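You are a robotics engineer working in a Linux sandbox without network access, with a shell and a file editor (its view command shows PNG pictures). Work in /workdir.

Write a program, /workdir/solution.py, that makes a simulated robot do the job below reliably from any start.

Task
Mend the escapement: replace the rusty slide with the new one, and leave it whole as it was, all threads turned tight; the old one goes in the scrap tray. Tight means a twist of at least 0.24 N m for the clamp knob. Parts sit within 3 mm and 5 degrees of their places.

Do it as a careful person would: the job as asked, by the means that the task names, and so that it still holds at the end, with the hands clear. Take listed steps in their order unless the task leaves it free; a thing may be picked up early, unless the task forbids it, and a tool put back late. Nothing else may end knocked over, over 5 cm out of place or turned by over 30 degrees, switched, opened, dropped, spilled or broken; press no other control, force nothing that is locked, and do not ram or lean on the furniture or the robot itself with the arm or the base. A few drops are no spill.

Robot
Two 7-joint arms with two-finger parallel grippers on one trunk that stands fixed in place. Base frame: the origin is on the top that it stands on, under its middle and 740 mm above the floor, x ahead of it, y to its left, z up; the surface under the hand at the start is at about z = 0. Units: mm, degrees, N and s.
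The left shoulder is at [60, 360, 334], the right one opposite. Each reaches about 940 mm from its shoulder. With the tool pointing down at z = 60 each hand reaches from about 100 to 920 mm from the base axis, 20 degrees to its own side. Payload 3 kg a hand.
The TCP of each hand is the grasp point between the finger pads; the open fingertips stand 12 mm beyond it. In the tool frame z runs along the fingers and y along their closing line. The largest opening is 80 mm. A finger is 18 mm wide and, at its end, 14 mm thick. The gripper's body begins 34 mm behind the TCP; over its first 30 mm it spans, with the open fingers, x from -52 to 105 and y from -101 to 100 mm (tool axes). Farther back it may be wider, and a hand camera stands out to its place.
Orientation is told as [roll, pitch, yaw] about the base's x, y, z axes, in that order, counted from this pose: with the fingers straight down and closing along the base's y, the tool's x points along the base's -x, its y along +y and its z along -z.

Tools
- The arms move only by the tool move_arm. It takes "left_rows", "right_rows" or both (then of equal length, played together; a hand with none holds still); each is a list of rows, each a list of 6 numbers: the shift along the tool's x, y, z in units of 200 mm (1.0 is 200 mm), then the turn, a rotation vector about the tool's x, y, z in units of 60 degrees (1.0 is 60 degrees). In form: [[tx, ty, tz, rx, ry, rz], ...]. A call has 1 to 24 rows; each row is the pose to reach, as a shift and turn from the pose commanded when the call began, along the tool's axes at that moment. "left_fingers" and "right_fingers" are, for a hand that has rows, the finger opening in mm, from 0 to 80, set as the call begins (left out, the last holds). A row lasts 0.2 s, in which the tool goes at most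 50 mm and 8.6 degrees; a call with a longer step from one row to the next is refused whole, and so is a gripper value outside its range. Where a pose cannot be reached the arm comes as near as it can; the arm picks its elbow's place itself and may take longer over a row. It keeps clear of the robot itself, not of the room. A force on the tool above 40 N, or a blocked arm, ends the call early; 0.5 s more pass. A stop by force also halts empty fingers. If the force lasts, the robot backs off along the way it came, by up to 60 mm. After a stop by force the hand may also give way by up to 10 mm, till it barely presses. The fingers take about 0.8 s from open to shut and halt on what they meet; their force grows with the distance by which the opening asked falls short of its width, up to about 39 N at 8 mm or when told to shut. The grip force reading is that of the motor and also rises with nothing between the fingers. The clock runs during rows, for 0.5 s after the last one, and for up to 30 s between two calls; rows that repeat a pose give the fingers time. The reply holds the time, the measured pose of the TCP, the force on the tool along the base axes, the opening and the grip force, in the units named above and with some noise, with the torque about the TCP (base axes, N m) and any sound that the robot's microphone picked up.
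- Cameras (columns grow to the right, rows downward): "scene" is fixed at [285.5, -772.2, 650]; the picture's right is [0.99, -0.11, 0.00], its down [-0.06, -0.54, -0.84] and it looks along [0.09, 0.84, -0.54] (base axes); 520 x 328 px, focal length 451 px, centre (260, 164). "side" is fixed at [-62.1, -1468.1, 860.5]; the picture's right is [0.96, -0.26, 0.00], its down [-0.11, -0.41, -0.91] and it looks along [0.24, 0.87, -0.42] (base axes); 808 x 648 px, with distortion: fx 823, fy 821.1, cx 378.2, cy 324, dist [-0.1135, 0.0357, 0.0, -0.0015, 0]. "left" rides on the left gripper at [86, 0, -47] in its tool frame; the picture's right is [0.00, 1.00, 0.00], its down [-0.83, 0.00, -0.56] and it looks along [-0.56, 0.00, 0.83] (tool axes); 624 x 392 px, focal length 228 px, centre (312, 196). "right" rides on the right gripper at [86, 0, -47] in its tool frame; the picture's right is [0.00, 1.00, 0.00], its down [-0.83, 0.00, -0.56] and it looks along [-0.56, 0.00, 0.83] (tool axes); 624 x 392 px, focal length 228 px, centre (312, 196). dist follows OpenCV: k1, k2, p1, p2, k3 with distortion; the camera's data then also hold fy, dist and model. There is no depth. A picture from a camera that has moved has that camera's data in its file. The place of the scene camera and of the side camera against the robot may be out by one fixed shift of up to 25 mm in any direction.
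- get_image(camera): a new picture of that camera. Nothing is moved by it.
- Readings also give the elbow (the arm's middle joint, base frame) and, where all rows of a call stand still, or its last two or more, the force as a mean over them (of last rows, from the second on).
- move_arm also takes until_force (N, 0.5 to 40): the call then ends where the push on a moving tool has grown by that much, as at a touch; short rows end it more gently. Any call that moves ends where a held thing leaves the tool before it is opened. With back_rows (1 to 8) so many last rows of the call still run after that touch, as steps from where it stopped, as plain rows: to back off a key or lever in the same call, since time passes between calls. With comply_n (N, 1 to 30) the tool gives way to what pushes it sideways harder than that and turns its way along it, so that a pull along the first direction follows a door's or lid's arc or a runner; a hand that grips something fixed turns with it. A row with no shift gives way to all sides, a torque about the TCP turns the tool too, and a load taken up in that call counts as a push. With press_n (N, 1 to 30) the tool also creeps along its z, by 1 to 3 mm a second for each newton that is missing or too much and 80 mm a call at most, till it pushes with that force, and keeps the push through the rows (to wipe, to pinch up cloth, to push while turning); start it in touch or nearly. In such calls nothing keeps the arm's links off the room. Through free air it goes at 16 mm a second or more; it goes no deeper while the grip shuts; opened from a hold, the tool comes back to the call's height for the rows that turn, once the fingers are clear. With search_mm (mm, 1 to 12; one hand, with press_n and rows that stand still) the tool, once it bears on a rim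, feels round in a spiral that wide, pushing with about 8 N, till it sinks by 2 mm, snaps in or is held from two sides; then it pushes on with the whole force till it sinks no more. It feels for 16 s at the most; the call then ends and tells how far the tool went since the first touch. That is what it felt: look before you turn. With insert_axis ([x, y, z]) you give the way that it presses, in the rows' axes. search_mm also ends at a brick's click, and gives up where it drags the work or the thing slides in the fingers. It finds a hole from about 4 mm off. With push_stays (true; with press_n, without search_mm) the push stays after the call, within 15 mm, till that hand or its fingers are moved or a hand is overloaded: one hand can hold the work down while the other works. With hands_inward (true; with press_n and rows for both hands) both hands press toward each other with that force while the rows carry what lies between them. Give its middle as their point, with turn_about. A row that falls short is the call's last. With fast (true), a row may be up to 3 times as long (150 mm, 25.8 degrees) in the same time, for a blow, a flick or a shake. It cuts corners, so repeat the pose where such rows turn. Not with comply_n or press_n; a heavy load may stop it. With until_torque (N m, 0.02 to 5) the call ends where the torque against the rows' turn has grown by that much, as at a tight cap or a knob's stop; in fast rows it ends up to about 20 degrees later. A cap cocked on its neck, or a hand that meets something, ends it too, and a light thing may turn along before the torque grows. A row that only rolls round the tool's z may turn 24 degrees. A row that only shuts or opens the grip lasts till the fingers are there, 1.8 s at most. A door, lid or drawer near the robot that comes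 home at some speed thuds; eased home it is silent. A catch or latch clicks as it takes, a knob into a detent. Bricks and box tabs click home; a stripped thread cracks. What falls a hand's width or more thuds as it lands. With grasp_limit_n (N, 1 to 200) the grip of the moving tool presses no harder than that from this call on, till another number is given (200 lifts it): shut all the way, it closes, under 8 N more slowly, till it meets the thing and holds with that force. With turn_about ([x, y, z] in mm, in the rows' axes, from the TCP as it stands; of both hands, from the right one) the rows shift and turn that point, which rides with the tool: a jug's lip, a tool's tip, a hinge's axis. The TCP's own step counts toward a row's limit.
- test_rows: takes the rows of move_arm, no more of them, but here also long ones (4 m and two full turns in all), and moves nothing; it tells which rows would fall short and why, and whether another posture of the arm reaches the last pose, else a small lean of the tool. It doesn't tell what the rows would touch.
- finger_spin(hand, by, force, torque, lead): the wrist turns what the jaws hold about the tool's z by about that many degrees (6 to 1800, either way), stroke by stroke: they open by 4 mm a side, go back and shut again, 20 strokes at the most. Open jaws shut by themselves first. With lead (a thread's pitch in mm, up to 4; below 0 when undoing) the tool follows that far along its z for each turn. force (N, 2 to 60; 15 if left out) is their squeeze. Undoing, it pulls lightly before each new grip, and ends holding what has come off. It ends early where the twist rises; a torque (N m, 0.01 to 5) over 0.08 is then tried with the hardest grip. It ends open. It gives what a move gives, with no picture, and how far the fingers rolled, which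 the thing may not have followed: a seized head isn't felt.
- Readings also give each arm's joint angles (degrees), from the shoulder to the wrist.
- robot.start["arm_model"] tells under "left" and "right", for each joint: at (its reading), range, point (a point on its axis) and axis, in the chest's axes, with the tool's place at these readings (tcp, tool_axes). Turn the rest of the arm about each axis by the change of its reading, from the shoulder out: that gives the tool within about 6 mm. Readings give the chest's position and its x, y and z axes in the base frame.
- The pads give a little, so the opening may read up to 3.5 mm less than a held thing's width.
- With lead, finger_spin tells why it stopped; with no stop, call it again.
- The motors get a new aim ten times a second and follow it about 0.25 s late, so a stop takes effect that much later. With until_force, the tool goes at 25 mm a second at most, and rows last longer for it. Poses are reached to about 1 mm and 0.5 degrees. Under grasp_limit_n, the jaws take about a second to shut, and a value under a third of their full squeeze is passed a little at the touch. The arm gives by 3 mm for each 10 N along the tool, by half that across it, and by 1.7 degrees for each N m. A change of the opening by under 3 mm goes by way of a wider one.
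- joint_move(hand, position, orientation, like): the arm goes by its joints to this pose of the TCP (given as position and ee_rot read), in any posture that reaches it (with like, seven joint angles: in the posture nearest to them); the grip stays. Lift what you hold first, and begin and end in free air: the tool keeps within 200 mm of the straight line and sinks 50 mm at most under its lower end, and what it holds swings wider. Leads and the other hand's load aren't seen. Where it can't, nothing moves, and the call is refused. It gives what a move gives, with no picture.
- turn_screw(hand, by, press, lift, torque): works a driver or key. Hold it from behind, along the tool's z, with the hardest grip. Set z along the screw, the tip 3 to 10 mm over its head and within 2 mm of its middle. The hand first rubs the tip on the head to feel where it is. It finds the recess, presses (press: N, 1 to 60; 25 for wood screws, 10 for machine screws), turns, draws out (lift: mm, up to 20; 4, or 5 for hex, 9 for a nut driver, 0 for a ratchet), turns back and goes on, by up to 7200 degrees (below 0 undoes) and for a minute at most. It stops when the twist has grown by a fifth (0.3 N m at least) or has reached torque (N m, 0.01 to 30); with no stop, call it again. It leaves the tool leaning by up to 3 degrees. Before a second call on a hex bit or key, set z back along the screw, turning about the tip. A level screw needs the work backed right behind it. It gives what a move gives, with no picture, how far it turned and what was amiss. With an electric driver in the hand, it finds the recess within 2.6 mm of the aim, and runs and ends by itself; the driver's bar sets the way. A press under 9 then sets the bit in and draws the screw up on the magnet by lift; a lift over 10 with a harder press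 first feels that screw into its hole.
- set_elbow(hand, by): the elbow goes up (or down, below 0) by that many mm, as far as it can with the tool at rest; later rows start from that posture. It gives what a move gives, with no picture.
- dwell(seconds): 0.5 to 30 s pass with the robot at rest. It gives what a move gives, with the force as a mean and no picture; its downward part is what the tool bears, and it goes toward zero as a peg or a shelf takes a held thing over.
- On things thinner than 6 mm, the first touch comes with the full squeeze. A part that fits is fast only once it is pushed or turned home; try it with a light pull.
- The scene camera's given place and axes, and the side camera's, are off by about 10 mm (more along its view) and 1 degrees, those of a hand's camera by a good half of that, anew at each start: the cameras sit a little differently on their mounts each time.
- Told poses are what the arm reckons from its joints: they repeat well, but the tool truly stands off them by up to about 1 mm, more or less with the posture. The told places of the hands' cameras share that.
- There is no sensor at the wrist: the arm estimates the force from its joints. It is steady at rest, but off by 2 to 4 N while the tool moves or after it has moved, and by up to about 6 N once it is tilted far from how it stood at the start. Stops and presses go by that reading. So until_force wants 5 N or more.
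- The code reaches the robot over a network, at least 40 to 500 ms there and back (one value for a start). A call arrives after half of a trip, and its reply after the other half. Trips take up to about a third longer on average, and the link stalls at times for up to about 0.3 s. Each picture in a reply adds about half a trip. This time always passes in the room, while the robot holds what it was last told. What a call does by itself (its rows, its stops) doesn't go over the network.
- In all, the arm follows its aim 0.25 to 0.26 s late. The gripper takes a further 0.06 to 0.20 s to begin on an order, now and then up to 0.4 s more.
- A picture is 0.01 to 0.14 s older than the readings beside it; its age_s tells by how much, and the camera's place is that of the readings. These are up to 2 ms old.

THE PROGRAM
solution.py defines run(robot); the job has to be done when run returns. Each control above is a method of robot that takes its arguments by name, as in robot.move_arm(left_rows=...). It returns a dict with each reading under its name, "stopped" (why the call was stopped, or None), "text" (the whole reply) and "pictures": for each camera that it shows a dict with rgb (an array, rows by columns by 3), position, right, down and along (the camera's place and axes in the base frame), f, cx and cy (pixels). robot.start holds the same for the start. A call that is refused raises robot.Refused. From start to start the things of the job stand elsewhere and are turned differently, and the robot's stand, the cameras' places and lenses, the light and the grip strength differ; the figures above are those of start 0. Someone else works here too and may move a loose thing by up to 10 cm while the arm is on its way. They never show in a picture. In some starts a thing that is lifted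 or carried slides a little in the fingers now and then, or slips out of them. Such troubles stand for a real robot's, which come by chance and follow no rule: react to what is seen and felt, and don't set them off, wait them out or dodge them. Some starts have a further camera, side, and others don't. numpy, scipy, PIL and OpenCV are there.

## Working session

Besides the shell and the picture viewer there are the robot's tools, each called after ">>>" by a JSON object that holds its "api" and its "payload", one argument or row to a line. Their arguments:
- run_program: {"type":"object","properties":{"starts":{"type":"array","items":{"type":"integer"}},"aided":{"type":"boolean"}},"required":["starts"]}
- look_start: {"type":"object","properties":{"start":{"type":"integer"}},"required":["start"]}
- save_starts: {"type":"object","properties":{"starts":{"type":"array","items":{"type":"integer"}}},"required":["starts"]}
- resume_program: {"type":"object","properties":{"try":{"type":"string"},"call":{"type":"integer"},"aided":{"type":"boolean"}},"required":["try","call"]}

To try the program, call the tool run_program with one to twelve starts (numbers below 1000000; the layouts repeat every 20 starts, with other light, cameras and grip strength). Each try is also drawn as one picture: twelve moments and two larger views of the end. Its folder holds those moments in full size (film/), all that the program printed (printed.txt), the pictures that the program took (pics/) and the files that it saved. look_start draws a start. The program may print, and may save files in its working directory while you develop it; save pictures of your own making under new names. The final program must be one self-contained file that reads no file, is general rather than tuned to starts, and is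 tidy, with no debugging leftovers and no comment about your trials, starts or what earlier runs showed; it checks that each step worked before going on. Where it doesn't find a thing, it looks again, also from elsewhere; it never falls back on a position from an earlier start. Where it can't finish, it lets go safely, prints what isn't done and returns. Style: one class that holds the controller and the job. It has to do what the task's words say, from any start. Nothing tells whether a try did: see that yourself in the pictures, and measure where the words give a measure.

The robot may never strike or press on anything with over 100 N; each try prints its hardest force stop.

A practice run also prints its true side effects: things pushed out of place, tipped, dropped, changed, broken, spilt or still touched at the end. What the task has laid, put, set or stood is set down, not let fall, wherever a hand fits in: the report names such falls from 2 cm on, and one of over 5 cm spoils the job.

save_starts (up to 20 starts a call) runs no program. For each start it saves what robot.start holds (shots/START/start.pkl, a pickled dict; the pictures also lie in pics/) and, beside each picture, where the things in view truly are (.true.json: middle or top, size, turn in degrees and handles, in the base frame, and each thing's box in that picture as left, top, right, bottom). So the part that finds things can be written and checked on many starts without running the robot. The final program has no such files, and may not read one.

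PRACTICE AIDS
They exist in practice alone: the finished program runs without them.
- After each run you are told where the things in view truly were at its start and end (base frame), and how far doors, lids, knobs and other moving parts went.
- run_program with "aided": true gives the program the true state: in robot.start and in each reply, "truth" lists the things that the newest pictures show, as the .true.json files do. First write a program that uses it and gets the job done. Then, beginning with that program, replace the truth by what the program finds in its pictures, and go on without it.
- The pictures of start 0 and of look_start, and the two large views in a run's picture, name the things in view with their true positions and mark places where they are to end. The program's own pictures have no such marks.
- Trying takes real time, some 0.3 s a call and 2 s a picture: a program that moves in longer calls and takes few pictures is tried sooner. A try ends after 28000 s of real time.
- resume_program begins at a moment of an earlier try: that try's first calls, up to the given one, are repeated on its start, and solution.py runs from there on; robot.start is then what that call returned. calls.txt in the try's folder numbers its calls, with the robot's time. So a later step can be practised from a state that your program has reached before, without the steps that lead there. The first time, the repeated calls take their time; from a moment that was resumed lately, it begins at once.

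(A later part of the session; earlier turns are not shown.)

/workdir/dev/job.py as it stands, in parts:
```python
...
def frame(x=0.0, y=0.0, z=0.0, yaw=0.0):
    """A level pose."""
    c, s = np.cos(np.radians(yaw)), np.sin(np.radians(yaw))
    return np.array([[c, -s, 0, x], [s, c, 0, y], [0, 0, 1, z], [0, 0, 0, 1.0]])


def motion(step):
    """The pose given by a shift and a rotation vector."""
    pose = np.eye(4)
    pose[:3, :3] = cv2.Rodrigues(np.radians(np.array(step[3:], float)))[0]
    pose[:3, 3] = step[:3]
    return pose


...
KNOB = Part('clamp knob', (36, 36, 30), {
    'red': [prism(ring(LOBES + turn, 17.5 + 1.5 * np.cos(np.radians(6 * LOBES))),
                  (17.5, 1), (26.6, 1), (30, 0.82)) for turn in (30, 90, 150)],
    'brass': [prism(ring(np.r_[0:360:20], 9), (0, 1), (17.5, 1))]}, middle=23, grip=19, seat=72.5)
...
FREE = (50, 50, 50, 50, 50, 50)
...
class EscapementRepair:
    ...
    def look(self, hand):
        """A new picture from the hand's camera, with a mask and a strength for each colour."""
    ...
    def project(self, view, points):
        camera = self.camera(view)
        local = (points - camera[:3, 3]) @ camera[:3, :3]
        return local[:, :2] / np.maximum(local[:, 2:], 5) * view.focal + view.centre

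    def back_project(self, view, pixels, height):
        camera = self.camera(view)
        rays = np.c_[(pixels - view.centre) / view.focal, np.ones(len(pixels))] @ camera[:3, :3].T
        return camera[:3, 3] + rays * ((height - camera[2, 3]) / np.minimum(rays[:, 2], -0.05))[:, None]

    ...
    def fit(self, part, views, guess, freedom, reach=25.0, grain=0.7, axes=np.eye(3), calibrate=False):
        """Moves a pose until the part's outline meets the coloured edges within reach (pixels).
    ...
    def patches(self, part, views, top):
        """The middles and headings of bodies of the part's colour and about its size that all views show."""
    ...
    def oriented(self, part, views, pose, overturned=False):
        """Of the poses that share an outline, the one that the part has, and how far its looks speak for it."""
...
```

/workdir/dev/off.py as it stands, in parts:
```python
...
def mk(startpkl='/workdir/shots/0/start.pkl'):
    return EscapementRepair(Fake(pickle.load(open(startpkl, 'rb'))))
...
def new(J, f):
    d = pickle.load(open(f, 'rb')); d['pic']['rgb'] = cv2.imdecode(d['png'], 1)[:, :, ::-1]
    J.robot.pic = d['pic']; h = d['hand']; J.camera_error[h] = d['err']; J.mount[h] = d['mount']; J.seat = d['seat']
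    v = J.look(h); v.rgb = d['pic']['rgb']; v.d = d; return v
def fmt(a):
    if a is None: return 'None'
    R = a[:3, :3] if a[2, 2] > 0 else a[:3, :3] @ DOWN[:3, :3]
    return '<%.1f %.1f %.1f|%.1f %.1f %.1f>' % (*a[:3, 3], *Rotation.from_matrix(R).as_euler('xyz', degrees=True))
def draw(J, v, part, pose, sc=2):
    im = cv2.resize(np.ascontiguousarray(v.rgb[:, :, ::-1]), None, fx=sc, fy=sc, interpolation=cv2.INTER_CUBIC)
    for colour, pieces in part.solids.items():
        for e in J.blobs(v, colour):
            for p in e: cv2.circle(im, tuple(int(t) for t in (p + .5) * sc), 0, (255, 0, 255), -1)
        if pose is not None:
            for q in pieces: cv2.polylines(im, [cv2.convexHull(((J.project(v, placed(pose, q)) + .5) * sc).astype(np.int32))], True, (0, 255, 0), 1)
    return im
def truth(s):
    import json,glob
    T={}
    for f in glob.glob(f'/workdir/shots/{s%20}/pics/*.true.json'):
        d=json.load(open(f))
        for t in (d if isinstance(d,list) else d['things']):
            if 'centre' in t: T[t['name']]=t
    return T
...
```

```bash
cd /workdir; W=230 dev/L 020 7 290 380 | tail -70
```

```text
 335 #188 test left every row is in reach
 335 < best_in_reach {merit=-40.57 hand=left goal=<313.1 -334.5 145.1|-0.0 20.0 45.0 v>}
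 335 > travel left <313.1 -334.5 145.1|-0.0 20.0 45.0 v> {'fingers': 80}
 338 #189 L 8 {f: 80.0} [312.6,-334.8,145.4] [0.1,20.1,45.2] F [1.1,0.1,-0.7] Tz -0.25 op 80.2 0.1 j [77,44,-13,85,37,50,90] 
 338 < close_views [view184,view187,view190]
 338 > spot new slide [view184,view187,view190] [50,50,50,50,50..] {'grain': 0.7}
 338 < spot <301.0 -323.1 21.4|7.4 0.5 31.2 v>
 338 < LOCATED new slide <301.0 -323.1 21.4|7.4 0.5 31.2 v> TRUE [[301,-323,10.0],-149,180]
 338 > fit_in new slide 
 338 > pick_up new slide 
 338 > choose_grip new slide 
 338 > best_in_reach 62 
 338 #191 test left left hand would fall short: row 2 (row 2: the arm would meet the other arm; short by 1.0 mm and 3.0 degrees; no clear posture reaches the last pose from here; it does with the tool turned by [-14,4,-2.0] degree
 338 #192 test left left hand would fall short: row 2,3 (row 2: the arm would meet the other arm; short by 5.0 mm and 11.0 degrees; no clear posture reaches the last pose from here; it does with the tool turned by [-9,-11,-6.0] de
 338 #193 test left every row is in reach
 338 < best_in_reach {merit=-354.06 hand=left goal=<315.6 -313.7 20.0|7.9 -20.8 28.3 v> hold=<-15.7 -0.3 7.6|-0.0 21.5 -0.0 v> width=24 opening=38.00}
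 338 < choose_grip {merit=-354.06 hand=left goal=<315.6 -313.7 20.0|7.9 -20.8 28.3 v> hold=<-15.7 -0.3 7.6|-0.0 21.5 -0.0 v> width=24 opening=38.00}
 338 > travel left <315.6 -313.7 105.0|7.9 -20.8 28.3 v> {'fingers': 38.0}
 344 #194 L 11 {f: 38.0} [315.5,-313.6,105.1] [7.9,-20.7,28.3] F [0.3,-0.4,0.5] Tz -0.28 op 38.4 0.0 j [80,55,-11,67,-10,71,108] 
 344 > look_again left new slide 
 349 #196 L 18 {'until_force': 10} [315.5,-313.5,48.1] [7.9,-20.7,28.3] F [0.5,-0.8,-0.1] Tz -0.2 op 38.4 0.0 j [80,61,-10,65,-10,67,109] 
 349 > look_again left new slide 
 351 #198 L 2 [315.6,-313.7,46.4] [7.9,-20.7,28.3] F [0.5,-1,0.8] Tz -0.26 op 38.4 0.1 j [80,61,-10,65,-10,67,109] 
 353 #199 L 9 {'until_force': 10} [315.7,-313.6,20.0] [7.9,-20.7,28.3] F [-0.1,-0.2,-0.3] Tz -0.29 op 38.4 0.0 j [80,64,-10,63,-10,66,109] 
 354 #200 L 1 {gl: 200,f: 0.0} [314.9,-313.1,20.3] [8,-20.9,28.3] F [2,0,2.3] Tz -0.26 op 23.9 30.6 j [80,64,-10,63,-10,66,109] 
 354 > draw_clear 
 356 #201 L 3 {'until_force': 20} [315.4,-313.2,34.2] [8.1,-21,28.3] F [-0.1,-0.3,-3.7] Tz -0.45 op 23.9 31.4 j [80,63,-10,64,-10,67,109] 
 356 > set_aside 
 356 > carry_over 34 
 356 > best_in_reach 34 
 356 #202 test left every row is in reach
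 356 < best_in_reach {merit=-299.00 hand=left goal=<554.4 -240.3 26.8|0.0 42.0 -180.0 v>}
 356 > travel left <554.4 -240.3 71.8|0.0 42.0 -180.0 v> 
 362 #203 L 24 [490.5,-260.4,69.7] [2.1,25.5,-123.4] F [-1,-0.9,-3.2] Tz -0.37 op 23.9 30.9 j [56,67,10,51,-34,76,-51] 
 365 #204 L 11 [554.5,-240.6,72.2] [0,42,-179.8] F [-0.9,0.2,-2.7] Tz -0.4 op 23.9 31.1 j [53,54,2,80,-66,38,-74] 
 365 < carry_over <570.0 -240.0 0.0|0.0 0.0 -180.0>
 365 > put_down <570.0 -240.0 0.0|0.0 0.0 -180.0> 
 365 < hold True <-15.9 0.1 6.3|-0.1 23.8 0.4 v>
 367 #206 L 2 [553,-240.3,49.6] [0,42.2,179.9] F [0.1,0,-2.4] Tz -0.42 op 23.9 30.8 j [53,57,1,79,-68,37,-72] 
 370 #207 L 14 {'until_force': 7} [553.4,-240.4,27.6] [0,42.2,179.9] F [-0.4,-1.3,-2.0] Tz -0.25 op 23.9 31.3 j [54,60,1,77,-68,36,-71] STOP r 12 (left hand): force
 370 > write_off 
 372 #208 L 1 {gl: 200,f: 38.0} [553.7,-239.7,27.5] [0,42.2,179.9] F [-0.4,-0.5,-0.1] Tz -0.3 op 38.0 0.1 j [54,60,1,77,-68,36,-71] 
 373 #209 L 6 [553.9,-240,112.2] [0,42.1,179.9] F [-1.1,0.1,0.4] Tz -0.65 op 38.0 0.0 j [52,50,3,83,-65,39,-77] 
 373 > locate new slide 
 373 > overview left 420 -120 
 373 > travel left <420.0 -210.0 380.0|0.0 20.0 0.0 v> {'fingers': 80}
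 377 #210 L 24 {f: 80.0} [506.8,-229.1,229.1] [-0.3,34.3,-117.7] F [0.7,-0.8,-0.8] Tz -0.26 op 80.2 0.1 j [61,68,1,27,-29,104,-59] 
 377 !! raised in travel RuntimeError('the left hand did not arrive (out of reach)')
 377 > recover 
 377 > locate new slide 
 377 > overview left 420 -120 
 377 > travel left <420.0 -210.0 380.0|0.0 20.0 0.0 v> {'fingers': 80}
 378 #211 L 21 {f: 80.0} [505.9,-228.1,241.4] [0,34.4,-117.3] F [-0.5,0.2,-0.3] Tz -0.5 op 80.2 0.1 j [63,67,-7,27,-23,104,-60] 
 378 !! raised in travel RuntimeError('the left hand did not arrive (out of reach)')
 378 > recover 
 378 > locate new slide 
 378 > overview left 420 -120 
 378 > travel left <420.0 -210.0 380.0|0.0 20.0 0.0 v> {'fingers': 80}
 379 #212 L 21 {f: 80.0} [506.2,-226,253.2] [0,34.4,-117.3] F [0.3,-1.1,-0.7] Tz -0.47 op 80.2 0.0 j [66,66,-16,29,-15,104,-62] 
 379 !! raised in travel RuntimeError('the left hand did not arrive (out of reach)')
 379 > recover 
 379 > locate new slide 
 379 > overview left 420 -120 
 379 > travel left <420.0 -210.0 380.0|0.0 20.0 0.0 v> {'fingers': 80}
 380 #213 L 21 {f: 80.0} [505.6,-225.8,262.6] [0.2,34.2,-117.4] F [0.3,-0.1,-1.1] Tz -0.44 op 80.2 0.1 j [66,67,-17,25,-15,106,-63] 
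 380 !! raised in travel RuntimeError('the left hand did not arrive (out of reach)')
 380 > recover 
 380 > locate new slide 
 380 > overview left 420 -120 
 380 > travel left <420.0 -210.0 380.0|0.0 20.0 0.0 v> {'fingers': 80}
```

```bash
cd /workdir; W=230 dev/L 020 10 150 270 | head -60
```

```text
 150 #95 L 1 [240.4,30.1,97.1] [0.1,0,-27.2] F [1.4,-1.7,-0.1] Tz 0.0 op 35.0 38.1 j [34,3,27,160,-4,17,37] 
 150 < knob_is_free False
 151 #96 L 1 {gl: 200,f: 50.0} [240.5,30.4,98.1] [0.1,0,-27.2] F [1.7,-0.7,0.7] Tz -0.05 op 50.2 0.1 j [34,2,27,160,-4,18,37] 
 151 > grip_knob -117.48 
 153 #97 L 8 [240.5,30.7,97.3] [0,-0.1,152.5] F [-0.3,1,-0.8] Tz 0.05 op 50.2 0.0 j [22,3,38,160,-6,17,-142] 
 153 < see_knob [78.68,3.14]
 155 #99 L 2 [240.5,30.6,97.5] [0,0,153.5] F [-0.7,1.8,-1.7] Tz 0.18 op 50.2 0.0 j [22,3,38,160,-6,17,-141] 
 156 #100 L 1 {gl: 200,f: 0.0} [240.4,30.4,97.5] [0,0,153.5] F [-1.5,0.6,-1.4] Tz 0.15 op 35.0 37.8 j [22,3,38,160,-6,17,-141] 
 156 < grip_knob [78.68,-116.86]
 158 #101 L 8 [240.8,30.1,98.0] [0,-0.2,-26.2] F [3.9,-3.8,1.1] Tz 0.03 op 35.0 38.3 j [33,2,27,160,-4,17,38] 
 158 > knob_is_free 
 159 #102 L 1 [240.8,30.1,98.0] [0,-0.1,-26.2] F [7.7,-9.3,-15.7] Tz 0.0 op 35.0 37.9 j [33,2,27,160,-4,17,38] 
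 159 #103 L 1 [240.8,30.1,98.0] [0,-0.1,-26.2] F [3,-4.6,0.8] Tz -0.01 op 35.0 38.6 j [33,2,27,160,-4,17,38] 
 159 < knob_is_free False
 161 #104 L 1 {gl: 200,f: 50.0} [240.8,30.1,98.0] [0,-0.1,-26.0] F [0,-1.9,0.4] Tz -0.07 op 50.2 0.0 j [33,2,27,160,-4,17,38] 
 161 > grip_knob -116.86 
 163 #105 L 8 [240,31.2,98.1] [-0.1,0.2,152.8] F [0.3,-0.4,-2.0] Tz -0.04 op 50.2 0.1 j [22,3,38,161,-6,17,-142] 
 163 < see_knob [79.19,3.43]
 164 #107 L 2 [239.9,31.2,98.2] [-0.1,0.2,153.8] F [-0.4,-0.1,-1.7] Tz -0.06 op 50.2 0.0 j [22,3,38,161,-6,17,-141] 
 166 #108 L 1 {gl: 200,f: 0.0} [240.2,30.7,98.4] [-0.1,0.2,153.7] F [-0.5,0.4,-1.8] Tz -0.11 op 35.0 37.9 j [22,3,38,160,-6,17,-140] 
 166 < grip_knob [79.19,-116.57]
 168 #109 L 8 [241.3,29.9,98.9] [-0.1,0,-26.2] F [2.2,-2.8,0.0] Tz -0.09 op 35.0 38.2 j [32,2,28,160,-3,18,37] 
 168 > knob_is_free 
 169 #110 L 1 [241.3,29.9,98.9] [-0.1,0,-26.0] F [6.3,-8,-14.2] Tz -0.08 op 35.0 38.0 j [32,2,28,160,-3,18,38] 
 170 #111 L 1 [241.3,29.9,98.9] [-0.1,0,-26.0] F [1.8,-2.2,-0.3] Tz -0.08 op 35.0 38.6 j [32,2,28,160,-3,18,38] 
 170 < knob_is_free False
 172 #112 L 1 {gl: 200,f: 50.0} [241.3,29.9,98.8] [-0.1,0,-26.0] F [-0.1,-0.1,-0.4] Tz -0.06 op 50.2 0.1 j [32,2,28,160,-3,18,38] 
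 172 > grip_knob -116.57 
 174 #113 L 8 [241.3,30,99.2] [0.3,-0.1,153.2] F [-0.5,0,0.3] Tz 0.11 op 50.2 0.0 j [22,2,38,160,-4,18,-143] 
 174 < see_knob [79.62,3.40]
 175 #115 L 2 [240.9,30.3,98.8] [0.2,-0.1,153.7] F [-0.2,0.4,-0.2] Tz -0.05 op 50.2 0.1 j [22,2,38,160,-4,18,-142] 
 176 #116 L 1 {gl: 200,f: 0.0} [240.8,30.1,98.8] [0.2,-0.1,153.7] F [-0.4,-0.1,-0.3] Tz 0.05 op 35.0 37.8 j [22,2,38,160,-4,18,-142] 
 176 < grip_knob [79.62,-116.60]
 179 #117 L 8 [240.4,30.8,99.4] [0.3,-0.2,-26.5] F [1.9,-2.1,1.4] Tz -0.16 op 35.0 37.8 j [32,2,28,160,-4,18,38] 
 179 > knob_is_free 
 179 #118 L 1 [240.2,30.8,103.9] [0.3,-0.2,-26.6] F [0.9,-1.2,-0.6] Tz -0.03 op 35.0 37.5 j [32,1,29,161,-2,19,37] 
 179 < knob_is_free True
 179 > draw_clear 
 181 #119 L 5 {'until_force': 20} [240.2,30.7,123.7] [0.3,-0.2,-26.7] F [-1.1,1.9,-0.5] Tz -0.12 op 35.0 38.1 j [33,-4,29,161,4,22,32] 
 181 > set_aside 
 181 > carry_over 684 
 181 > best_in_reach 684 
 181 #120 test left every row is in reach
 181 < best_in_reach {merit=54.05 hand=left goal=<390.0 -60.0 19.0|0.0 0.0 -179.8 v>}
 181 > travel left <390.0 -60.0 64.0|0.0 0.0 -179.8 v> 
 186 #121 L 24 [334.9,-25.7,90.1] [-0.2,0,-123.2] F [1.2,-1.5,0.9] Tz 0.05 op 0.0 29.9 j [24,17,28,142,-19,25,-55] STOP r 18 (left hand): the held thing left the tool; 
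 186 !! raised in travel RuntimeError('the left hand did not arrive (r 18 (left hand): the held thing left the tool; 
 186 > recover 
 186 > write_off 
 187 #122 L 1 {gl: 200,f: 50.0} [334.8,-26,90.2] [-0.2,0,-123.2] F [1.3,-1.7,0.6] Tz -0.03 op 50.2 0.1 j [24,17,28,142,-19,25,-55] 
 189 #123 L 4 [333.8,-26.9,150.0] [-0.2,0,-123.2] F [-0.1,-0.7,0.1] Tz 0.0 op 50.2 0.1 j [20,7,34,142,-7,32,-63] 
 189 > locate clamp knob 
 189 > overview left 340 100 
 189 > travel left <340.0 10.0 380.0|0.0 20.0 0.0 v> {'fingers': 80}
 194 #124 L 24 {f: 80.0} [339.9,9.8,379.7] [0,20.1,-0.1] F [-1,-1.2,-0.2] Tz 0.0 op 80.0 0.1 j [18,-12,26,122,18,85,38] 
 195 #125 L 1 {f: 80.0} [339.9,9.7,379.7] [0,20.1,-0.1] F [-1.2,-1.1,-0.1] Tz 0.05 op 80.0 0.1 j [18,-12,26,122,18,85,38] 
 195 > travel left <340.0 100.0 380.0|0.0 20.0 0.0 v> {'fingers': 80}
 197 #127 L 8 {f: 80.0} [339.5,99.2,380.5] [0,20.1,-0.1] F [-1.2,-0.4,1.9] Tz -0.12 op 80.0 0.1 j [15,-22,19,131,18,88,28] 
 197 > travel left <340.0 190.0 380.0|0.0 20.0 0.0 v> {'fingers': 80}
 200 #129 L 8 {f: 80.0} [339.7,190.3,380.4] [0.2,19.8,0.0] F [0.4,-1,0.3] Tz -0.14 op 80.0 0.1 j [12,-30,12,138,13,90,19] 
```

```bash
cd /workdir; W=260 dev/L 020 10 200 253 t | grep -v ' fit ' | head -70
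```

```text
 200 #129 L 8 {f: 80.0} [339.7,190.3,380.4] [0.2,19.8,0.0] F [0.4,-1,0.3] Tz -0.14 op 80.0 0.1 j [12,-30,12,138,13,90,19] 
 200 truth [('new s',[196,-137,10.0],143,0),('cover',[240,30,68.0],-90,0),('clamp',[491,-269,15.0],-140,180),('rusty',[240,30,52.0],-90,0),('scrap',[210,310,15.0],-90,0)]
 200 < overview [view128,view126,view130]
 200 > refresh_places [view128,view126,view130] 
 200 > spot scrap tray [view128,view126,view130] 
 200 < spot <210.2 311.6 0.0|0.0 0.0 90.2>
 200 > spot new slide [view128,view126,view130] 
 200 < spot <197.6 -136.3 0.0|0.0 0.0 142.7>
 200 > spot clamp knob [view128,view126,view130] [50,50,50,50,50..] 
 200 < spot <498.9 -275.5 28.4|22.3 41.8 -22.2 v>
 200 > close_views left [489,-262,12.6] 
 200 > best_in_reach 6 
 204 #131 L 0 {'hand': 'left','position': [388.2674712335554,9.799389877848967,430.0],'orientation': [0,0,-46.851581275093984],'like': [46.851581275093984,0,0,120,0,70,0.0]} [388.3,10.1,429.9] [0,-0.1,-46.9] F [-0.4,1.8,-0.8] Tz 0.06 op 80.0 0.0 j [45,-15,2,12
 204 #132 test left every row is in reach
 204 < best_in_reach {merit=-66.37 hand=left goal=<600.0 -216.1 147.6|-0.0 20.0 45.0 v>}
 204 > travel left <600.0 -216.1 147.6|-0.0 20.0 45.0 v> {'fingers': 80}
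 209 #133 L 22 {f: 80.0} [597.3,-214.5,230.2] [0.4,19.8,44.0] F [0.3,-0.9,0.3] Tz -0.06 op 80.0 0.0 j [42,57,0,47,20,79,82] STOP r 20 (left hand): the arm was blocked; 
 209 !! raised in travel RuntimeError('the left hand did not arrive (r 20 (left hand): the arm was blocked; 
 209 > recover 
 209 > locate clamp knob 
 209 > overview left 340 100 
 209 > travel left <340.0 10.0 380.0|0.0 20.0 0.0 v> {'fingers': 80}
 210 #134 L 16 {f: 80.0} [585,-215.4,230.2] [0.5,19.8,44.2] F [1,1.1,0.1] Tz -0.05 op 80.0 0.0 j [43,53,0,53,20,76,82] STOP r 1 (left hand): the arm was blocked (hand on something outside); 
 210 !! raised in travel RuntimeError('the left hand did not arrive (r 1 (left hand): the arm was blocked (hand on something outside); 
 210 > recover 
 210 > locate clamp knob 
 210 > overview left 340 100 
 210 > travel left <340.0 10.0 380.0|0.0 20.0 0.0 v> {'fingers': 80}
 214 #135 L 16 {f: 80.0} [339.8,9.9,379.9] [0,20.2,0.0] F [0.3,1.4,0.2] Tz 0.05 op 80.0 0.0 j [40,-11,5,122,15,84,41] 
 214 truth [('new s',[196,-137,10.0],143,0),('cover',[240,30,68.0],-90,0),('clamp',[491,-269,15.0],-140,180),('rusty',[240,30,52.0],-90,0)]
 214 > travel left <340.0 100.0 380.0|0.0 20.0 0.0 v> {'fingers': 80}
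 216 #137 L 8 {f: 80.0} [339.8,99.5,380.4] [-0.1,20.2,0.0] F [0.4,-1.1,-1.2] Tz -0.08 op 80.0 0.2 j [38,-21,-1,132,12,86,34] 
 216 truth [('new s',[196,-137,10.0],143,0),('cover',[240,30,68.0],-90,0),('clamp',[491,-269,15.0],-140,180),('rusty',[240,30,52.0],-90,0),('scrap',[210,310,15.0],-90,0)]
 216 > travel left <340.0 190.0 380.0|0.0 20.0 0.0 v> {'fingers': 80}
 219 #139 L 8 {f: 80.0} [340.2,190.1,380.6] [0.2,19.9,0.0] F [0.1,-0.6,0.2] Tz -0.17 op 80.0 0.0 j [33,-30,-6,139,6,89,27] 
 219 truth [('new s',[196,-137,10.0],143,0),('cover',[240,30,68.0],-90,0),('clamp',[491,-269,15.0],-140,180),('rusty',[240,30,52.0],-90,0),('scrap',[210,310,15.0],-90,0)]
 219 < overview [view138,view136,view140]
 219 > refresh_places [view138,view136,view140] 
 219 > spot scrap tray [view138,view136,view140] 
 219 < spot <209.8 311.5 0.0|0.0 0.0 90.2>
 219 > spot new slide [view138,view136,view140] 
 219 < spot <197.2 -136.4 0.0|0.0 0.0 142.8>
 219 > spot clamp knob [view138,view136,view140] [50,50,50,50,50..] 
 219 < spot <500.6 -277.9 24.7|36.9 -38.6 78.4 v>
 219 > close_views left [489.4,-263.9,10.3] 
 219 > best_in_reach 4 
 219 #141 test left every row is in reach
 219 < best_in_reach {merit=-82.62 hand=left goal=<489.4 -263.9 145.3|0.0 20.0 180.0 v>}
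 219 > travel left <489.4 -263.9 145.3|0.0 20.0 180.0 v> {'fingers': 80}
 227 #142 L 24 {f: 80.0} [477.1,-226.7,304.1] [-0.1,20.2,-165.3] F [0.6,0.5,-1.0] Tz 0.06 op 80.0 0.2 j [51,30,11,84,-28,64,-94] 
 229 #143 L 6 {f: 80.0} [489.6,-263.8,145.0] [-0.1,20.2,179.9] F [0,0.1,3.3] Tz -0.08 op 80.0 0.1 j [50,45,11,82,-34,47,-101] 
 229 truth [('new s',[196,-137,10.0],143,0),('cover',[240,30,68.0],-90,0),('clamp',[491,-269,15.0],-140,180),('rusty',[240,30,52.0],-90,0)]
 229 > best_in_reach 12 
 229 #145 test left every row is in reach
 229 < best_in_reach {merit=-37.51 hand=left goal=<391.9 -207.6 145.3|0.0 20.0 180.0 v>}
 229 > travel left <391.9 -207.6 145.3|0.0 20.0 180.0 v> {'fingers': 80}
 231 #146 L 8 {f: 80.0} [392.4,-207.8,145.6] [-0.1,20.2,179.9] F [0.8,-0.7,-0.5] Tz 0.08 op 80.0 0.0 j [54,30,9,108,-38,38,-90] 
 231 truth [('new s',[196,-137,10.0],143,0),('cover',[240,30,68.0],-90,0),('clamp',[491,-269,15.0],-140,180),('rusty',[240,30,52.0],-90,0)]
 231 > best_in_reach 6 
 231 #148 test left every row is in reach
 231 < best_in_reach {merit=-46.45 hand=left goal=<391.9 -320.2 145.3|0.0 20.0 180.0 v>}
 231 > travel left <391.9 -320.2 145.3|0.0 20.0 180.0 v> {'fingers': 80}
 234 #149 L 8 {f: 80.0} [392.2,-320.1,146.0] [0.3,20,-179.8] F [1.3,-0.4,0.3] Tz -0.02 op 80.0 0.0 j [59,46,11,80,-35,51,-93] 
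 234 truth [('new s',[196,-137,10.0],143,0),('cover',[240,30,68.0],-90,0),('clamp',[491,-269,15.0],-140,180),('rusty',[240,30,52.0],-90,0)]
 234 < close_views [view144,view147,view150]
 234 > spot clamp knob [view144,view147,view150] [50,50,50,50,50..] {'grain': 0.7}
 234 > close_views right [489.4,-263.9,10.3] 
 234 > best_in_reach 12 
 234 > travel left <350.0 500.0 480.0|0.0 0.0 0.0 v> 
 239 #151 L 24 [370.3,110.6,481.0] [0.1,9.1,-85.3] F [-0.7,-1.1,2.0] Tz -0.09 op 80.0 0.0 j [42,-25,0,121,-6,90,-43] 
```

View /workdir/runs/020_start10/film.png

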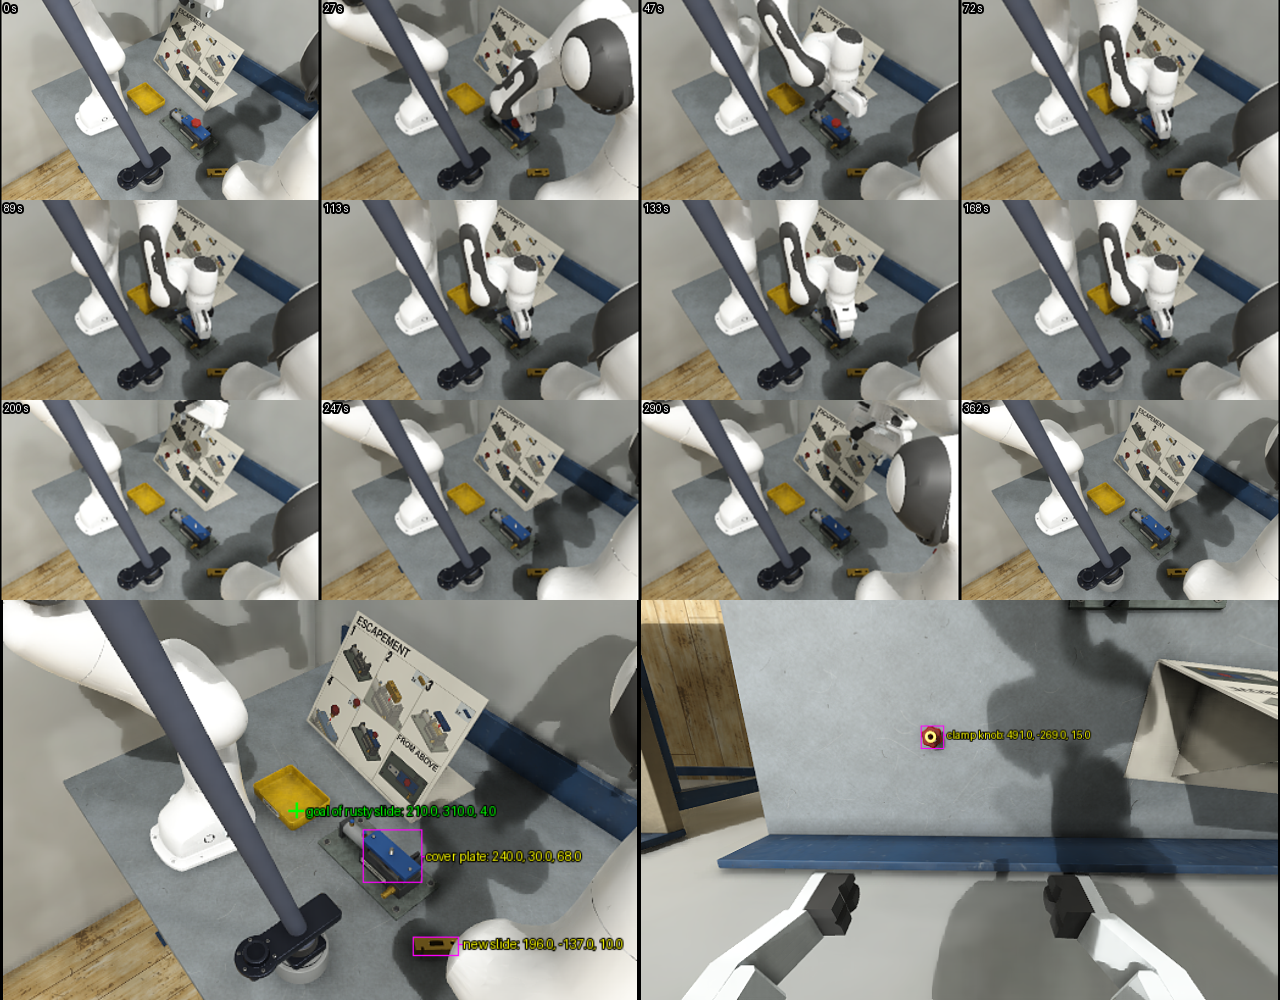

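```bash
cd /workdir; ls shots | head -30; ls shots/0 shots/0/pics; cat dev/off.py; cat dev/V.py
```

```text
0
1
10
11
12
13
14
15
16
17
18
19
2
3
4
5
6
7
8
9
shots/0:
pics
start.pkl

shots/0/pics:
000_left.json
000_left.png
000_left.true.json
000_right.json
000_right.png
000_right.true.json
000_scene.json
000_scene.png
000_scene.true.json
000_side.json
000_side.png
000_side.true.json
"""offline helpers: import job with a fake robot"""
import sys, pickle, numpy as np, cv2
sys.path.insert(0, '/workdir/dev')
from job import *
np.set_printoptions(precision=2, suppress=True, linewidth=200)
class Fake:
    def __init__(s, start): s.start = start; s.pic = None
    def get_image(s, camera): return {'pictures': {camera: s.pic}}
def mk(startpkl='/workdir/shots/0/start.pkl'):
    return EscapementRepair(Fake(pickle.load(open(startpkl, 'rb'))))
def old(J, f, hand):
    d = pickle.load(open(f, 'rb')); J.robot.pic = d['pic']; v = J.look(hand); v.rgb = d['pic']['rgb']; v.d = d; return v
def new(J, f):
    d = pickle.load(open(f, 'rb')); d['pic']['rgb'] = cv2.imdecode(d['png'], 1)[:, :, ::-1]
    J.robot.pic = d['pic']; h = d['hand']; J.camera_error[h] = d['err']; J.mount[h] = d['mount']; J.seat = d['seat']
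    v = J.look(h); v.rgb = d['pic']['rgb']; v.d = d; return v
def fmt(a):
    if a is None: return 'None'
    R = a[:3, :3] if a[2, 2] > 0 else a[:3, :3] @ DOWN[:3, :3]
    return '<%.1f %.1f %.1f|%.1f %.1f %.1f>' % (*a[:3, 3], *Rotation.from_matrix(R).as_euler('xyz', degrees=True))
def draw(J, v, part, pose, sc=2):
    im = cv2.resize(np.ascontiguousarray(v.rgb[:, :, ::-1]), None, fx=sc, fy=sc, interpolation=cv2.INTER_CUBIC)
    for colour, pieces in part.solids.items():
        for e in J.blobs(v, colour):
            for p in e: cv2.circle(im, tuple(int(t) for t in (p + .5) * sc), 0, (255, 0, 255), -1)
        if pose is not None:
            for q in pieces: cv2.polylines(im, [cv2.convexHull(((J.project(v, placed(pose, q)) + .5) * sc).astype(np.int32))], True, (0, 255, 0), 1)
    return im
def truth(s):
    import json,glob
    T={}
    for f in glob.glob(f'/workdir/shots/{s%20}/pics/*.true.json'):
        d=json.load(open(f))
        for t in (d if isinstance(d,list) else d['things']):
            if 'centre' in t: T[t['name']]=t
    return T
def world(s):
    J=mk(f'/workdir/shots/{s}/start.pkl'); T=truth(s)
    K=frame(*T['cover plate']['centre'][:2],0,-90); J.seat={'right':K,'left':K}
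    for p in (TRAY,NEW_SLIDE):
        if p.name in T: J.places[p]=frame(*T[p.name]['centre'][:2],0,T[p.name]['yaw'])
    L=T['leaflet']; F=frame(*L['centre'][:2],0,L['yaw']+90)
    tent=roof(-100,104,-218,222,0); tent[:,2]=np.minimum((tent[:,0]+104)*1.75,270); J.leaflet=placed(F,tent)
    return J
# V.py out cols scale run_start n... : montage of logged views
import sys,pickle,cv2,numpy as np
cols,sc=int(sys.argv[1]),float(sys.argv[2]); ims=[]
for a in sys.argv[3:]:
    if '_' in a: d=a; continue
    im=cv2.imdecode(pickle.load(open(f'/workdir/runs/{d}/v{int(a):03d}.pkl','rb'))['png'],1)
    im=cv2.resize(im,None,fx=sc,fy=sc,interpolation=cv2.INTER_CUBIC); cv2.putText(im,d+' '+a,(3,14),0,.5,(0,255,255),1); ims.append(im)
while len(ims)%cols: ims.append(ims[0]*0)
cv2.imwrite('/workdir/v/a.png',np.vstack([np.hstack(ims[i:i+cols]) for i in range(0,len(ims),cols)]))
```

```bash
cd /workdir/dev; python3 V.py 2 1 020_start10 144 147 150 138
```

```text
(no output)
```

View /workdir/v/a.png

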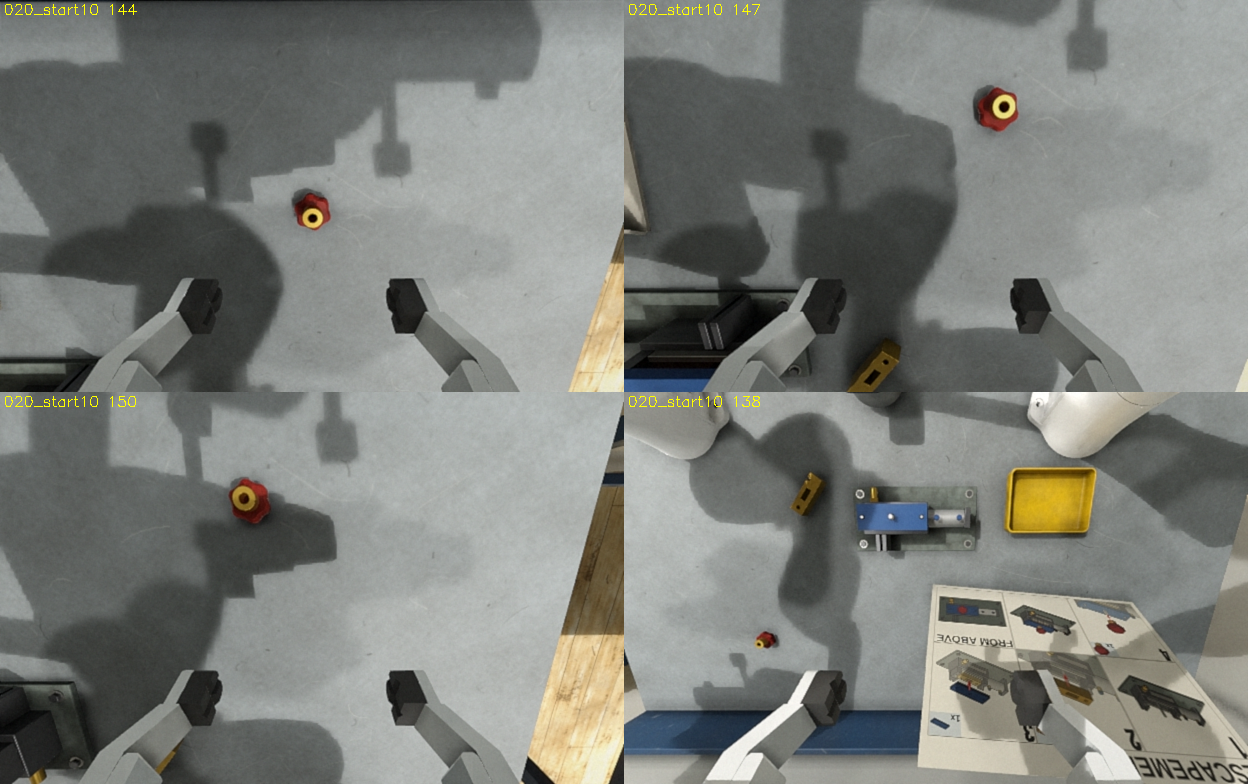

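```bash
cd /workdir; W=260 dev/L 020 10 233 235 t | grep ' fit ' | head -30; cat > dev/t6.py <<'E'
from off import *
J=mk('/workdir/shots/10/start.pkl')
V=[new(J,f'/workdir/runs/020_start10/v{n:03d}.pkl') for n in (144,147,150)]
J.leaflet=V[0].d['leaflet']
for p in J.patches(KNOB,V,125): print('patch',fmt(p))
T=frame(491,-269,30)@motion([0,0,0,180,0,0])
p,s=J.fit(KNOB,V,T,FREE,15,0.7); print(fmt(p),s,J.oriented(KNOB,V,p)[1])
ims=[draw(J,v,KNOB,p,3) for v in V]
out=[]
for v,im in zip(V,ims):
    c=(J.project(v,np.array([[491,-269,15.]]))[0]*3).astype(int); out.append(im[c[1]-120:c[1]+120,c[0]-120:c[0]+120])
cv2.imwrite('/workdir/v/a.png',cv2.resize(np.hstack(out),None,fx=1.6,fy=1.6))
E
cd dev; python3 t6.py
```

```text
<492.9 -267.2 32.5|1.0 -0.1 160.2> 0.8418038929633723 0.5
```

View /workdir/v/a.png

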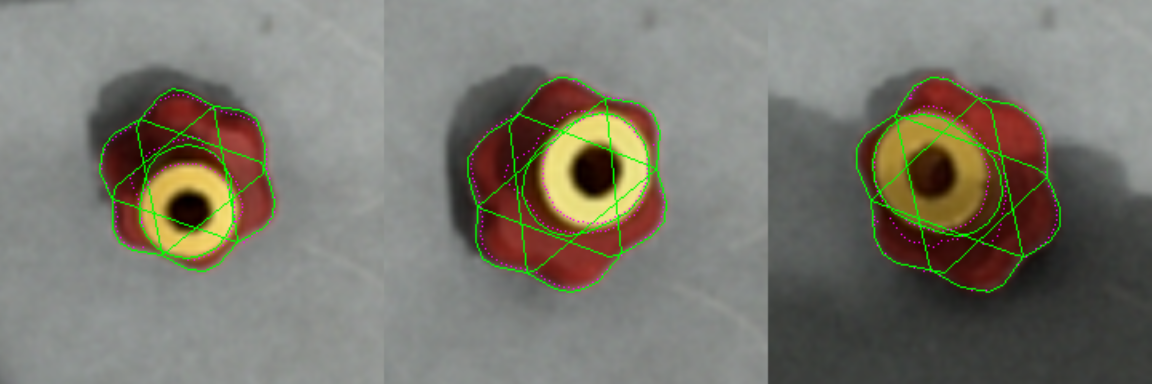

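```bash
cd /workdir; cat > dev/t7.py <<'E'
from off import *
for s in range(20):
    J=mk(f'/workdir/shots/{s}/start.pkl'); T=truth(s); st=J.robot.start
    out=[]
    for cam in ('left','right'):
        J.robot.pic=st['pictures'][cam]; v=J.look(cam)
        m=v.colours['blue'][0]
        n,lab,stats,_=cv2.connectedComponentsWithStats(m.astype(np.uint8))
        k=np.argmax(stats[1:,2])+1
        cols=np.unique(np.where(lab==k)[1]); px=np.array([(c,np.where(lab[:,c]==k)[0].min()) for c in cols],float); px2=np.array([(c,np.where(lab[:,c]==k)[0].max()) for c in cols],float)
        P=J.back_project(v,px,0); Q=J.back_project(v,px2,0)
        out.append('%s foot x %.0f y %.0f..%.0f back(z0) %.0f'%(cam,np.median(P[:,0]),P[:,1].min(),P[:,1].max(),np.median(Q[:,0])))
    print(s,T['cover plate']['centre'][:2],out)
E
cd dev; python3 t7.py
```

```text
0 [240.0, -20.0] ['left foot x 705 y 46..798 back(z0) 789', 'right foot x 681 y -755..199 back(z0) 766']
1 [290.0, -120.0] ['left foot x 737 y -625..292 back(z0) 820', 'right foot x 750 y -904..372 back(z0) 926']
2 [340.0, -70.0] ['left foot x 789 y -563..-171 back(z0) 915', 'right foot x 788 y -866..480 back(z0) 898']
3 [340.0, -20.0] ['left foot x 777 y -543..10 back(z0) 896', 'right foot x 787 y -771..438 back(z0) 886']
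4 [240.0, -20.0] ['left foot x 684 y -355..785 back(z0) 765', 'right foot x 690 y -745..246 back(z0) 773']
5 [340.0, -120.0] ['left foot x 790 y -603..50 back(z0) 931', 'right foot x 788 y -884..287 back(z0) 919']
6 [290.0, -70.0] ['left foot x 665 y -233..-121 back(z0) 691', 'right foot x 747 y -867..253 back(z0) 861']
7 [290.0, -120.0] ['left foot x 729 y -614..-244 back(z0) 844', 'right foot x 732 y -881..355 back(z0) 856']
8 [340.0, -120.0] ['left foot x 770 y -535..-313 back(z0) 874', 'right foot x 784 y -855..250 back(z0) 908']
9 [290.0, 30.0] ['left foot x 734 y -316..-59 back(z0) 853', 'right foot x 740 y -739..521 back(z0) 823']
10 [240.0, 30.0] ['left foot x 792 y -256..-137 back(z0) 802', 'right foot x 683 y -676..248 back(z0) 763']
11 [340.0, -120.0] ['left foot x 793 y -522..-109 back(z0) 932', 'right foot x 786 y -929..365 back(z0) 924']
12 [240.0, 30.0] ['left foot x 694 y -107..812 back(z0) 761', 'right foot x 676 y -690..250 back(z0) 754']
13 [340.0, -20.0] ['left foot x 787 y -480..39 back(z0) 916', 'right foot x 780 y -783..455 back(z0) 877']
14 [240.0, -120.0] ['left foot x 686 y -520..294 back(z0) 754', 'right foot x 684 y -863..287 back(z0) 814']
15 [290.0, -70.0] ['left foot x 738 y 519..756 back(z0) 851', 'right foot x 734 y -896..127 back(z0) 887']
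16 [290.0, -120.0] ['left foot x 740 y -389..639 back(z0) 812', 'right foot x 748 y -938..438 back(z0) 893']
17 [240.0, -70.0] ['left foot x 694 y -438..748 back(z0) 775', 'right foot x 685 y -891..321 back(z0) 823']
18 [340.0, -20.0] ['left foot x 786 y -347..770 back(z0) 888', 'right foot x 780 y -739..288 back(z0) 873']
19 [290.0, -20.0] ['left foot x 728 y -308..-20 back(z0) 837', 'right foot x 744 y -753..360 back(z0) 833']
```

View /workdir/shots/10/pics/000_side.png

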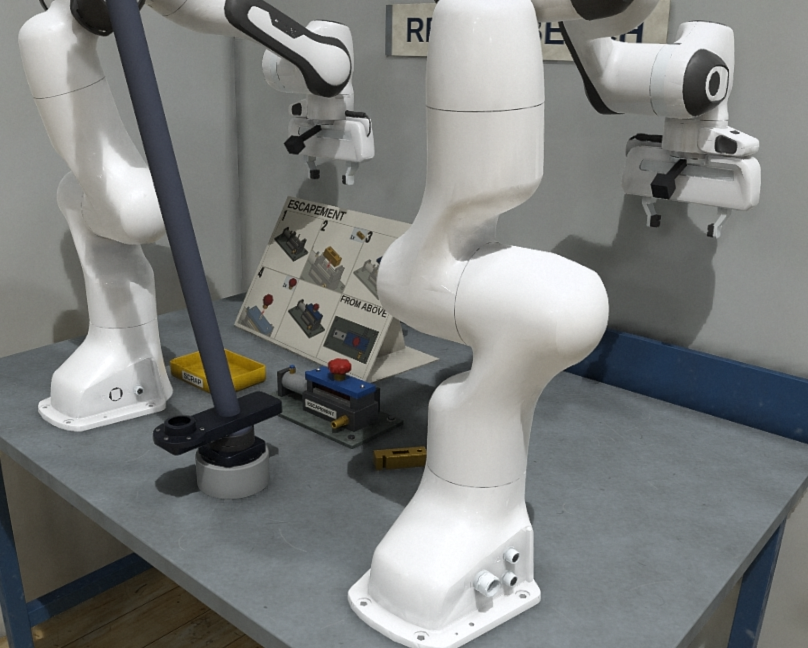

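```bash
cd /workdir; cat dev/ed.py; cat dev/t5.py; cat dev/R.py
```

```text
"""tiny edit helper"""
P='/workdir/dev/job.py'
s=open(P).read()
def rep(a,b,new):
    global s
    i=s.index(a); j=s.index(b,i); s=s[:i]+new+s[j:]
def sub(a,new,n=1):
    global s
    assert s.count(a)==n,(a,s.count(a)); s=s.replace(a,new)
def save(): open(P,'w').write(s); compile(s,P,'exec')
from off import *
import time
rng=np.random.default_rng(1)
for n in (14,21,22,29,32,36,38,39):
    D=f'/workdir/runs/012_start{n}/'; J=mk(D+'start.pkl'); T=pickle.load(open(D+'truth.pkl','rb')); K=frame(*T['cover plate']['centre'][:2],0,-90)
    t=time.time()
    views=[old(J,D+f'sv{i}.pkl','right') for i in (1,0,2)]
    seat=J.find_seat(views); print(n,fmt(inv(K)@seat),round(time.time()-t,1))
    for h in ('left','right'):
        V=[old(J,D+f'{h}{i}.pkl',h) for i in (0,1,3,2)]
        g=K@frame(*rng.uniform(-15,15,2),63,rng.uniform(-2,2))
        c,s=J.fit(COVER,V,g,LYING,reach=50,calibrate=True); J.seat[h]=raised(c,-63)
    J.map_leaflet(views)
    for part in (TRAY,NEW_SLIDE):
        if part.name not in T: continue
        S=T[part.name]; F=frame(*S['centre'][:2],0,S['yaw']); o=[]
        for v in (views,views[:2],views[::2]):
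            t=time.time(); p=J.spot(part,v); o.append(None if p is None else fmt(inv(F)@p).replace(' 0.0|0.0 0.0','').replace(' 0.0|0.0 -0.0','')+'%.2f'%J.support(part,v[0],p,2.5)+('/%.2f'%J.markings(part,v[0],p) if part is NEW_SLIDE else '')+' %.1fs'%(time.time()-t))
        print('  ',part.name,o)
    t=time.time()
    print('   lying',[fmt(J.spot(p,views)) for p in (OLD_SLIDE,KNOB,COVER)],'free',[fmt(J.spot(p,views,FREE)) for p in (OLD_SLIDE,KNOB,COVER,NEW_SLIDE)],round(time.time()-t,1))
# R.py run_start view_no exp.py : solution.py that resumes with the state saved at that view (resume at call view_no-1)
import sys,pickle,base64,re
run,n,exp=sys.argv[1],int(sys.argv[2]),sys.argv[3]
d=pickle.load(open(f'/workdir/runs/{run}/v{n:03d}.pkl','rb')); d.pop('png')
s=int(run.split('start')[1].split('_')[0]); st=pickle.load(open(f'/workdir/shots/{s%20}/start.pkl','rb'))
d['start']={'arm_model':st['arm_model']}; d['n']=int(sys.argv[4]) if len(sys.argv)>4 else n-1
open('/workdir/solution.py','w').write(open('/workdir/dev/job.py').read()+open('/workdir/dev/wrap.py').read()+f"\nimport base64\n_STATE=_pk.loads(base64.b64decode({base64.b64encode(pickle.dumps(d))!r}))\n"+open(exp).read())
```

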